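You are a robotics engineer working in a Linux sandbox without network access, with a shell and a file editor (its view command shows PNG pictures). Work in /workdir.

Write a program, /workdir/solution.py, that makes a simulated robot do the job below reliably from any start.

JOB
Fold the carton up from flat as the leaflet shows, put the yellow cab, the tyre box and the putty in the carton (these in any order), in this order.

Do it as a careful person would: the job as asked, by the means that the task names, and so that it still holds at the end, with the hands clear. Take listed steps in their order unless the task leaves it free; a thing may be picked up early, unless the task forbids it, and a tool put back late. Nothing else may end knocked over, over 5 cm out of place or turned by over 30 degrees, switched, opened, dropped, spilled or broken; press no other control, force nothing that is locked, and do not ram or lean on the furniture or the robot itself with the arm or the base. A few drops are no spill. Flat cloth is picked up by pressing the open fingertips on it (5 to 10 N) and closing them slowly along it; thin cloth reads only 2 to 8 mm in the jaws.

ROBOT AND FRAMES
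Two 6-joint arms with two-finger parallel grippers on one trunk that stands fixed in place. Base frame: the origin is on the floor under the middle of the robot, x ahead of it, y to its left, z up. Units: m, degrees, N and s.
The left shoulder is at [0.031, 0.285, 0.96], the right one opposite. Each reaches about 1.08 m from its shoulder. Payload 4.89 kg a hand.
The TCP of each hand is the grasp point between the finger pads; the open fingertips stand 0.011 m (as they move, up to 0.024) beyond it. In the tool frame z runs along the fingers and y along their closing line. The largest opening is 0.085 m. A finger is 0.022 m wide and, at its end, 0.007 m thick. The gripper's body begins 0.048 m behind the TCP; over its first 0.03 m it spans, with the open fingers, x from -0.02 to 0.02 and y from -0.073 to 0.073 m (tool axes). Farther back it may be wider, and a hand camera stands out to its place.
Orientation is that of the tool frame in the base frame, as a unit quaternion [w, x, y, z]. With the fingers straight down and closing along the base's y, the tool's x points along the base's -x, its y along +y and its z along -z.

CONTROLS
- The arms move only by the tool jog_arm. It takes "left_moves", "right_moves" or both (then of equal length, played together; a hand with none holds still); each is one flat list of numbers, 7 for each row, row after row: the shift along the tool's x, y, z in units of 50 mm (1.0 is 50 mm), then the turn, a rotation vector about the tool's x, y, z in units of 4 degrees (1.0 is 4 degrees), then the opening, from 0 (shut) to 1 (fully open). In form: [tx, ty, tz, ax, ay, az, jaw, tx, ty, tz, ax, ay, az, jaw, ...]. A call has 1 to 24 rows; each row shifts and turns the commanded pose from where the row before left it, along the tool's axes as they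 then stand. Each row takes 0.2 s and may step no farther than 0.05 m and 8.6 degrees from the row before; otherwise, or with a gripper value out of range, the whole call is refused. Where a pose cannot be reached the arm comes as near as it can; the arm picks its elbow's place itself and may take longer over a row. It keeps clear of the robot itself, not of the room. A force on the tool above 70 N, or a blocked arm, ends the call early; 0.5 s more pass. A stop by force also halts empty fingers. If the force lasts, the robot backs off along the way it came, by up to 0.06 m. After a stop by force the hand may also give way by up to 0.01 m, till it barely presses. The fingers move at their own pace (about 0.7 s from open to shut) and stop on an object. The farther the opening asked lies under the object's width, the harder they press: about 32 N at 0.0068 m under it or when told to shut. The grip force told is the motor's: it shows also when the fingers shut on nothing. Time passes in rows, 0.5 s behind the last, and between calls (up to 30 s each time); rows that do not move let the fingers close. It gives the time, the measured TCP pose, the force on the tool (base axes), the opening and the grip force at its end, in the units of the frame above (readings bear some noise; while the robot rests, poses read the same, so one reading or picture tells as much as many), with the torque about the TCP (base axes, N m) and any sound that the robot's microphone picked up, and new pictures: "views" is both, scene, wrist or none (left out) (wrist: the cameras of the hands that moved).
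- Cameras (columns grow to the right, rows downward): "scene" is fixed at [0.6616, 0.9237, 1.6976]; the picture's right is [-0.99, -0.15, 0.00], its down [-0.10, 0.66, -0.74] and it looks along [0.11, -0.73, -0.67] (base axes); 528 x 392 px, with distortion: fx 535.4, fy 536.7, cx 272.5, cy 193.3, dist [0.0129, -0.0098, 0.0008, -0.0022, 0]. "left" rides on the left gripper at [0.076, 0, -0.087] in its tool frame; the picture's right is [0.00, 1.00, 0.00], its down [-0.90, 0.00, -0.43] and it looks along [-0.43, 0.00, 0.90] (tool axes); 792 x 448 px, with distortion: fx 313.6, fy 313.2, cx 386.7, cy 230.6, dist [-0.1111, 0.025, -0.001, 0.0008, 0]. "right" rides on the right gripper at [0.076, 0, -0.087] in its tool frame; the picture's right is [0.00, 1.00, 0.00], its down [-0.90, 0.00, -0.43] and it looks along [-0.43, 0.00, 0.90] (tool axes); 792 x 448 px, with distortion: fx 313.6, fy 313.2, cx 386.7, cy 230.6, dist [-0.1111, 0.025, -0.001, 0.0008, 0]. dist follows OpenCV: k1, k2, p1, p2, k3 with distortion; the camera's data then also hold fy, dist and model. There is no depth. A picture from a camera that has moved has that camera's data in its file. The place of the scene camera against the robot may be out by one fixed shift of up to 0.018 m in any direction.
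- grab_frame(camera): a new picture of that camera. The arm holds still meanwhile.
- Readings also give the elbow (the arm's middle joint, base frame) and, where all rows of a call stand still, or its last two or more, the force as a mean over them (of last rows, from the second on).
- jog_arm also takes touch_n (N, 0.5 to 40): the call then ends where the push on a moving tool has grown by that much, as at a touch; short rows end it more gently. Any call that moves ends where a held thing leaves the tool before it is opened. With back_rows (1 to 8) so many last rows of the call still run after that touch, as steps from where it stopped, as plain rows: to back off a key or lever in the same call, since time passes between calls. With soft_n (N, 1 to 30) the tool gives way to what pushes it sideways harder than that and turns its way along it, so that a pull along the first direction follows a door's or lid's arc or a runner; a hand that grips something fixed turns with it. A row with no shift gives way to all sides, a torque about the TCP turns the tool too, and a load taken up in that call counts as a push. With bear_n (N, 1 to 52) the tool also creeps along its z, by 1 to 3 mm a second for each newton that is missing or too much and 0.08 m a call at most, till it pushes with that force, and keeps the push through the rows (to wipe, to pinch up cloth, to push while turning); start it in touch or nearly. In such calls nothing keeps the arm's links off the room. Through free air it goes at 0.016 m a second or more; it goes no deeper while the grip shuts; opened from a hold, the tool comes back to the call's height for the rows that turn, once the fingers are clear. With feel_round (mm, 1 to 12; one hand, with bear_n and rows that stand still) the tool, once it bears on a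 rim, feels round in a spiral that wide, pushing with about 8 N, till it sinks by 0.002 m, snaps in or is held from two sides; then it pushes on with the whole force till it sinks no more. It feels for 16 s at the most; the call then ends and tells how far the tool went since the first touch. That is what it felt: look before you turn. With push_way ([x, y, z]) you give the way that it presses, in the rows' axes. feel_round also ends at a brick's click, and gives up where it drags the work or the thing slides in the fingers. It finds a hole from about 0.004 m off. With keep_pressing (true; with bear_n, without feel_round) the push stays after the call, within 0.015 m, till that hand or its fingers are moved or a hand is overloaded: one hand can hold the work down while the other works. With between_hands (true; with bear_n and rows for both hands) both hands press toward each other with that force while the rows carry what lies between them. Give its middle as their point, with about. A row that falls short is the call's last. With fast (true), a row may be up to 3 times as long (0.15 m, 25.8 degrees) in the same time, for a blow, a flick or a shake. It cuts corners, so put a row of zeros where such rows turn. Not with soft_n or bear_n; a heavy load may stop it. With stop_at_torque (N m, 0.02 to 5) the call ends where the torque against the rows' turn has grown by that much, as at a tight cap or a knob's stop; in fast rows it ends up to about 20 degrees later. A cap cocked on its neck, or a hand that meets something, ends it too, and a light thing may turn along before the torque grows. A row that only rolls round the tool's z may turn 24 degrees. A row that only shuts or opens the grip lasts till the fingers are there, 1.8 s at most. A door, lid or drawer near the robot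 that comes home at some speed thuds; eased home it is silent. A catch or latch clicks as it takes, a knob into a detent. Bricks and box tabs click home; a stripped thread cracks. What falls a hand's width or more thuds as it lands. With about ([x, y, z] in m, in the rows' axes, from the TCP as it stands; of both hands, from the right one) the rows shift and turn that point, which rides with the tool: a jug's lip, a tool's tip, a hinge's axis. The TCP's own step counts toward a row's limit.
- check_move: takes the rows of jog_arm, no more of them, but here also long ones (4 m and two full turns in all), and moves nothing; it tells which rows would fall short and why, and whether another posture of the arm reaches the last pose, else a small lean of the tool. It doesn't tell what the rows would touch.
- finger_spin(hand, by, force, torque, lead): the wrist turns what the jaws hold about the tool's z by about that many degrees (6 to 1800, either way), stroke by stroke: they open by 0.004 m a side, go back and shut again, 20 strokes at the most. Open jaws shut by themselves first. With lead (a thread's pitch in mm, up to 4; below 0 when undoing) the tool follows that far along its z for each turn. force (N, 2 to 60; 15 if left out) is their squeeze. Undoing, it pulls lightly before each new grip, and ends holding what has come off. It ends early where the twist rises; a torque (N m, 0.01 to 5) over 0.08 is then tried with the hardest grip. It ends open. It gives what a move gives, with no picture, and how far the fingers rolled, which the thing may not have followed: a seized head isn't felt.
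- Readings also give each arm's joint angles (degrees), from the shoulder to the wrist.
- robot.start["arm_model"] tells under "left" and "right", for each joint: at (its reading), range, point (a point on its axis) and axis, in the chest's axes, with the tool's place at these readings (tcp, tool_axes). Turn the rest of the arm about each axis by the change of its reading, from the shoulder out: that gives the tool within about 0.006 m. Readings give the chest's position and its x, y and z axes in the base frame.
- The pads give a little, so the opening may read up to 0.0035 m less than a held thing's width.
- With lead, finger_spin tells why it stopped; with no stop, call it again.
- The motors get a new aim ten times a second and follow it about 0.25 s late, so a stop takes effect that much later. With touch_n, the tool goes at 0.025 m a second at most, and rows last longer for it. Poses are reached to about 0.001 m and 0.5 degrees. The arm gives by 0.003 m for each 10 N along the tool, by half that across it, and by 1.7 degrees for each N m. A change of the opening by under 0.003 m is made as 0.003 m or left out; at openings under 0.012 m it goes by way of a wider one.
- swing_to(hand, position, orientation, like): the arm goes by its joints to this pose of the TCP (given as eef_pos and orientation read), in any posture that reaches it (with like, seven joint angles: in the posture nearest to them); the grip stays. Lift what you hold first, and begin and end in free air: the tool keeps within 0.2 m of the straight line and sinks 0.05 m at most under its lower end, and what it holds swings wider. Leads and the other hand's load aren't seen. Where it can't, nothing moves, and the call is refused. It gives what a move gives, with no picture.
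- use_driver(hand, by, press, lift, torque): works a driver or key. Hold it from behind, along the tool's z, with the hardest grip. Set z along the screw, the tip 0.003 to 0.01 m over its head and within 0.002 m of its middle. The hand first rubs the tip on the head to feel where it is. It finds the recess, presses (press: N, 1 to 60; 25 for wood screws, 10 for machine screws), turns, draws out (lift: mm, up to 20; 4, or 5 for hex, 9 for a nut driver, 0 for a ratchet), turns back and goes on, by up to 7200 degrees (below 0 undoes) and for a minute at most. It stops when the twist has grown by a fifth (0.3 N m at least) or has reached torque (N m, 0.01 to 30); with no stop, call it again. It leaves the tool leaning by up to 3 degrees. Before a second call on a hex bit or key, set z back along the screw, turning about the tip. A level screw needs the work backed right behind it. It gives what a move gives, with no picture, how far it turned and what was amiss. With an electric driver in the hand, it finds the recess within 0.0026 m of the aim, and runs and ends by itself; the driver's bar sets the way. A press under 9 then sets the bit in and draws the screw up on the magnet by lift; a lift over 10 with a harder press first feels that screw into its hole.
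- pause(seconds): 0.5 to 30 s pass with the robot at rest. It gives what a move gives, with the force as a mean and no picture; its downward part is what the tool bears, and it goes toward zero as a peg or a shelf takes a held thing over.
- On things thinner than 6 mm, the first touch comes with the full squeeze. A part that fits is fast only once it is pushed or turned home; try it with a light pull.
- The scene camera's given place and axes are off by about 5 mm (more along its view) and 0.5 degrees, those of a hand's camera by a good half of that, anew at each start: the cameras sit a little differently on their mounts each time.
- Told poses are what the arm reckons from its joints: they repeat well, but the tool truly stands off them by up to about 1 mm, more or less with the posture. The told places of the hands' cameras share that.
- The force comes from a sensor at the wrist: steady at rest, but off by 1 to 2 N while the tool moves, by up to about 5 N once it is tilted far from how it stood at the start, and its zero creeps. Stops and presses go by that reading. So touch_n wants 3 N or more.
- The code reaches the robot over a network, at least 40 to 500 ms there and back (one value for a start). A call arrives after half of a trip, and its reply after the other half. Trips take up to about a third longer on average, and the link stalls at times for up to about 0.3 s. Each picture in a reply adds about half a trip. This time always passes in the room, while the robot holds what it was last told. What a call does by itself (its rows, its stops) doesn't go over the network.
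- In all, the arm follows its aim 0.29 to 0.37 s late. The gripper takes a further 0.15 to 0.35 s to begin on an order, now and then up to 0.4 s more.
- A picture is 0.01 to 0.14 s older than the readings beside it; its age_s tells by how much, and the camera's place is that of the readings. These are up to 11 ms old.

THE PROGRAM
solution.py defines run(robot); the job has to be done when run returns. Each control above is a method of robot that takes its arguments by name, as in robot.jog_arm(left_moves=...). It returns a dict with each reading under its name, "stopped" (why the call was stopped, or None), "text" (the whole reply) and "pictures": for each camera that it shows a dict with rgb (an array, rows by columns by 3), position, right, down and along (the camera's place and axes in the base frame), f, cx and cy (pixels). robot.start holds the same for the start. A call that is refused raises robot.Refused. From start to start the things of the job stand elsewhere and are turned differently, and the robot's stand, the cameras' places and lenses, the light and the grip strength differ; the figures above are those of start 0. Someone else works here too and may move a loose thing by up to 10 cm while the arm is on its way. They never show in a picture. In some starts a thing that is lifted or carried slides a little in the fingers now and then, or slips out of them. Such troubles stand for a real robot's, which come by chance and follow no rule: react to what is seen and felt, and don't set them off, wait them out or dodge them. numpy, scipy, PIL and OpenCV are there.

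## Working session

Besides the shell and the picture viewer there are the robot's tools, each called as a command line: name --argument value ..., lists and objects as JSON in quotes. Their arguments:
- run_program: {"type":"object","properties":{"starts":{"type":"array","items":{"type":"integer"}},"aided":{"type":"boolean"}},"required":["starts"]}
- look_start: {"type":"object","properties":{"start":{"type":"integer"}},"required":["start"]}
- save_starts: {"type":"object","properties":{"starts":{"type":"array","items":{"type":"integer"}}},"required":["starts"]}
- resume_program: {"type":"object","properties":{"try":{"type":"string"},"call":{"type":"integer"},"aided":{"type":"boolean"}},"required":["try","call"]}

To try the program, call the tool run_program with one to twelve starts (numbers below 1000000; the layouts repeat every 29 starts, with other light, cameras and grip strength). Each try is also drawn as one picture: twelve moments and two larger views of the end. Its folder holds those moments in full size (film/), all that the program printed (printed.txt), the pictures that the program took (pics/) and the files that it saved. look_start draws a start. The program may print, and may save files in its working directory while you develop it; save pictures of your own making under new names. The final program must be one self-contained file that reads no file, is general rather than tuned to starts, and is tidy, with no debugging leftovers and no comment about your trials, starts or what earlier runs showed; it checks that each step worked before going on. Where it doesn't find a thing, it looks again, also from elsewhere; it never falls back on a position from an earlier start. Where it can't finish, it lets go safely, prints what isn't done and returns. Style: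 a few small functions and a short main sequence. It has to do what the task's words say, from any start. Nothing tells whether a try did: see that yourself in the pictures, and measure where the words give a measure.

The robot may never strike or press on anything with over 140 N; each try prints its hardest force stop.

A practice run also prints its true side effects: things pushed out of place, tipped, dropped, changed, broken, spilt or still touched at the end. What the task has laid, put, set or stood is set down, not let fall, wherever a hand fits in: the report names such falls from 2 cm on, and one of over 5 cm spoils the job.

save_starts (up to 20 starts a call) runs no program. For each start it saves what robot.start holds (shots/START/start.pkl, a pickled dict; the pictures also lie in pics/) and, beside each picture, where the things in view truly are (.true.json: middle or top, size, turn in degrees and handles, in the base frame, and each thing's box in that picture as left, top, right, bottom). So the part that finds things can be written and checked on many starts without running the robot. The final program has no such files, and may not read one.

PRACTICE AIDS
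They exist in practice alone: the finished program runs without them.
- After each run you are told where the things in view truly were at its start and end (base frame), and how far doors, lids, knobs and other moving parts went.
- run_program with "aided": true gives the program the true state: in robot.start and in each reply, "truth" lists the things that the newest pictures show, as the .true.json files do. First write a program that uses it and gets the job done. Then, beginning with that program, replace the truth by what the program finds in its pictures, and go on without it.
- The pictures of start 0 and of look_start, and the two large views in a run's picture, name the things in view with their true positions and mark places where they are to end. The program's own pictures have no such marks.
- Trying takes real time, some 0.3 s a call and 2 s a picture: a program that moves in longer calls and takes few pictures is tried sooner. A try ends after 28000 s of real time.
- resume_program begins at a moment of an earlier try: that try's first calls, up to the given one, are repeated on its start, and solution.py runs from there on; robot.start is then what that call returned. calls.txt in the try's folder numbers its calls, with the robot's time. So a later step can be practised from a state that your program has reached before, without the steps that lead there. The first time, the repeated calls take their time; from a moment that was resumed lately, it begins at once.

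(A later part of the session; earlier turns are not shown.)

View /workdir/work/pack_extra.png

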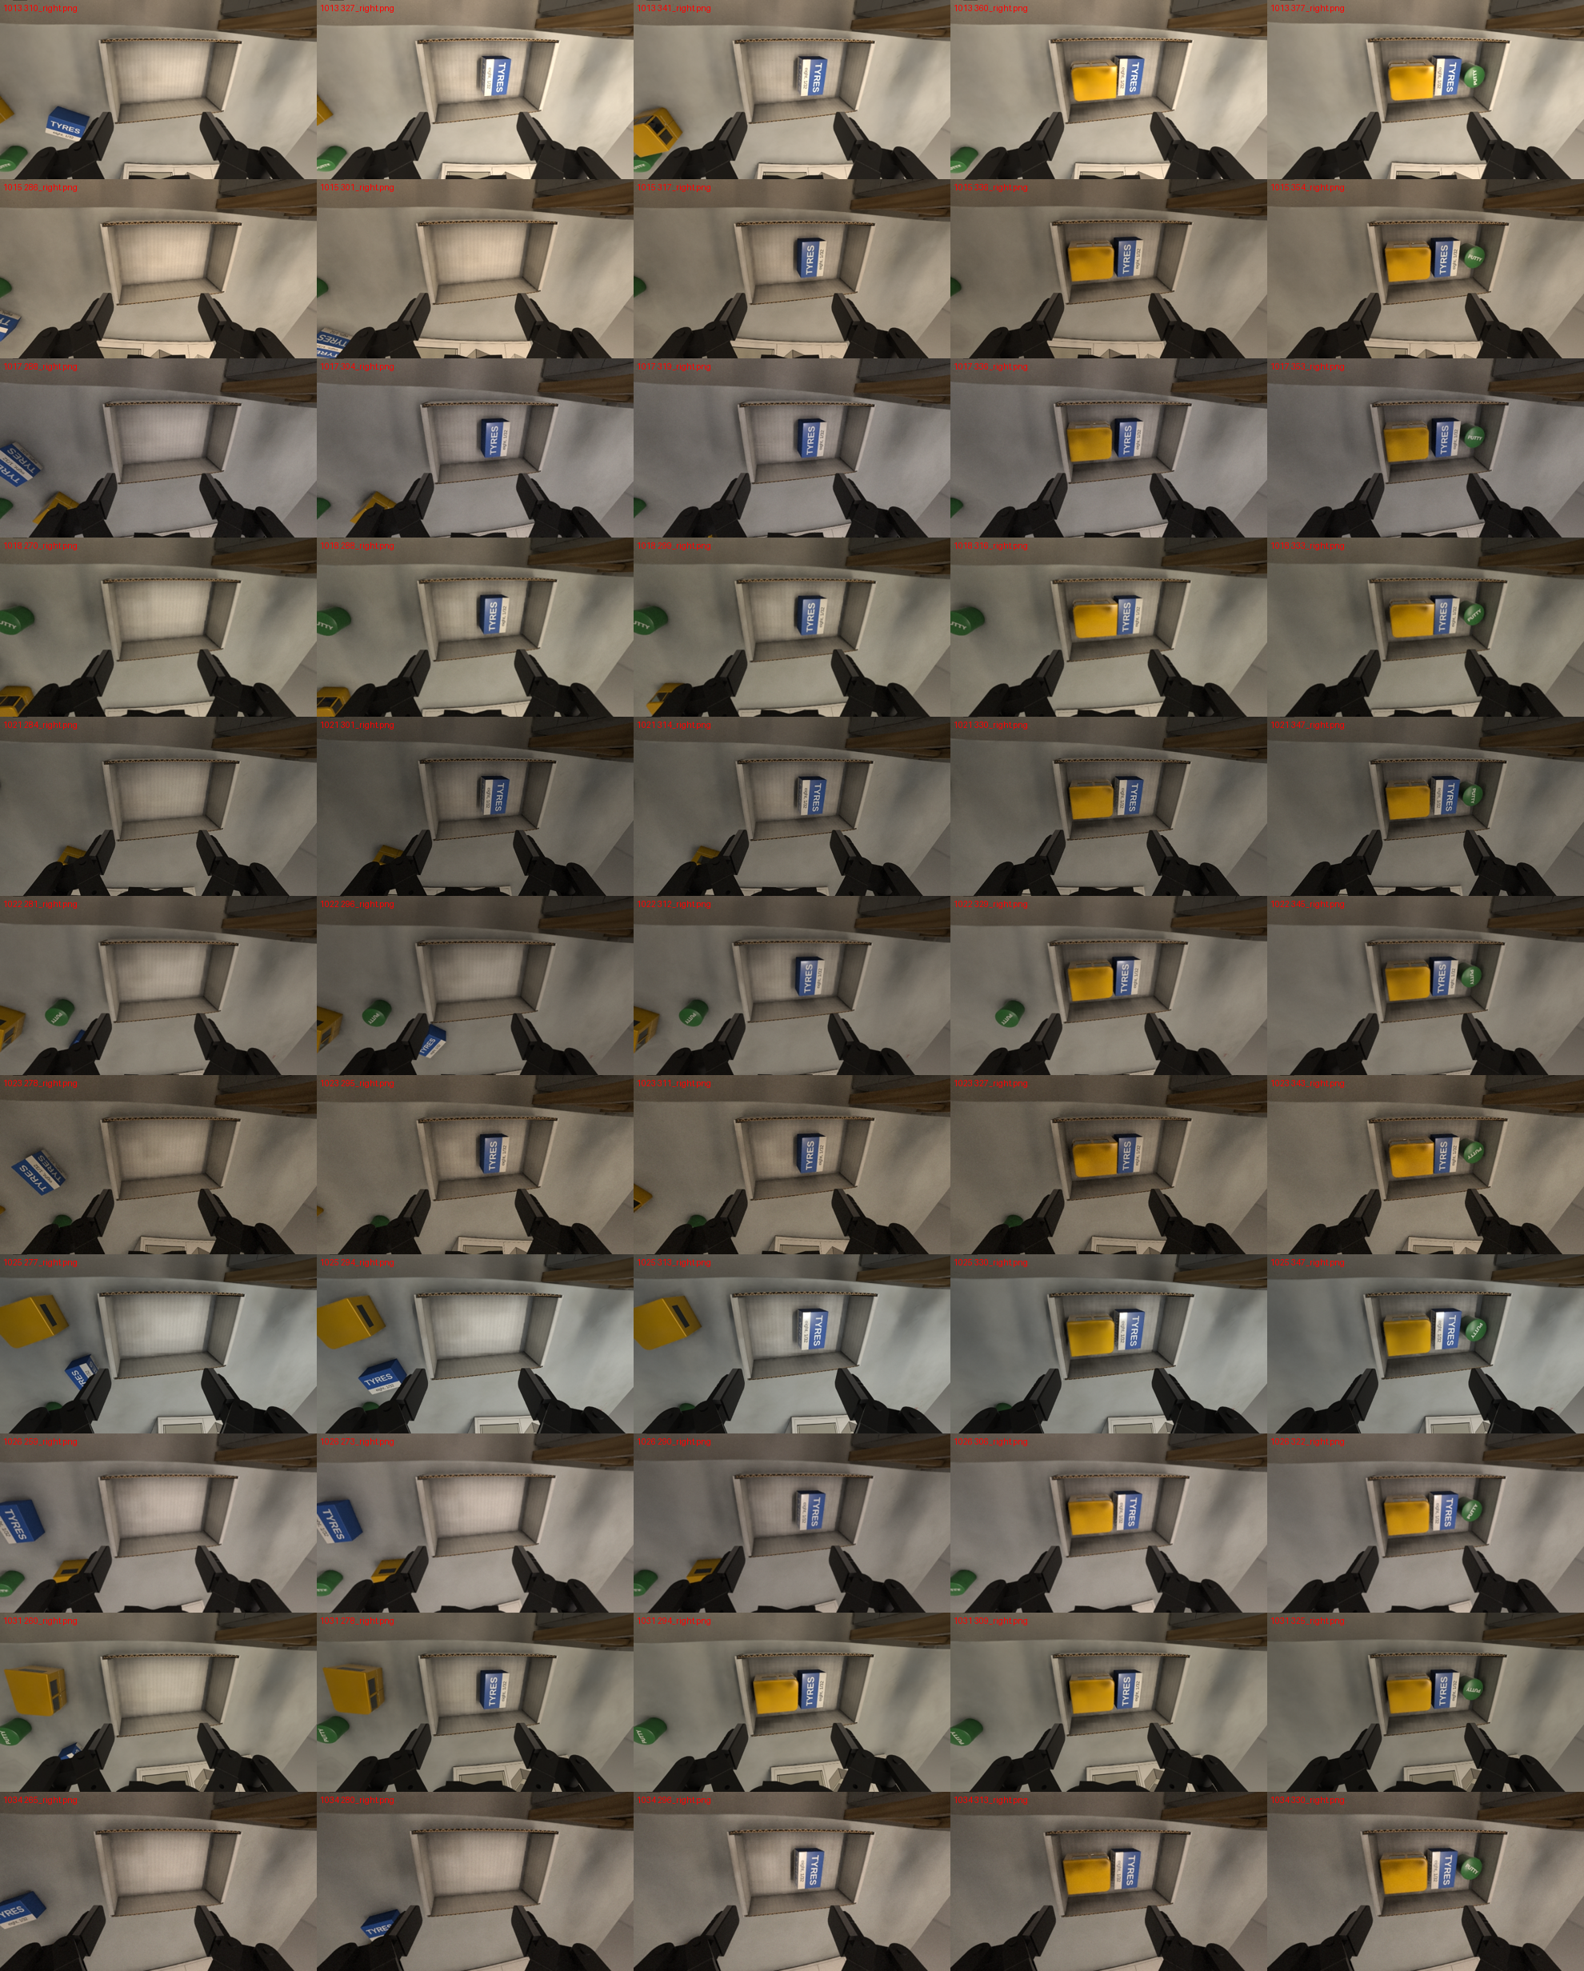

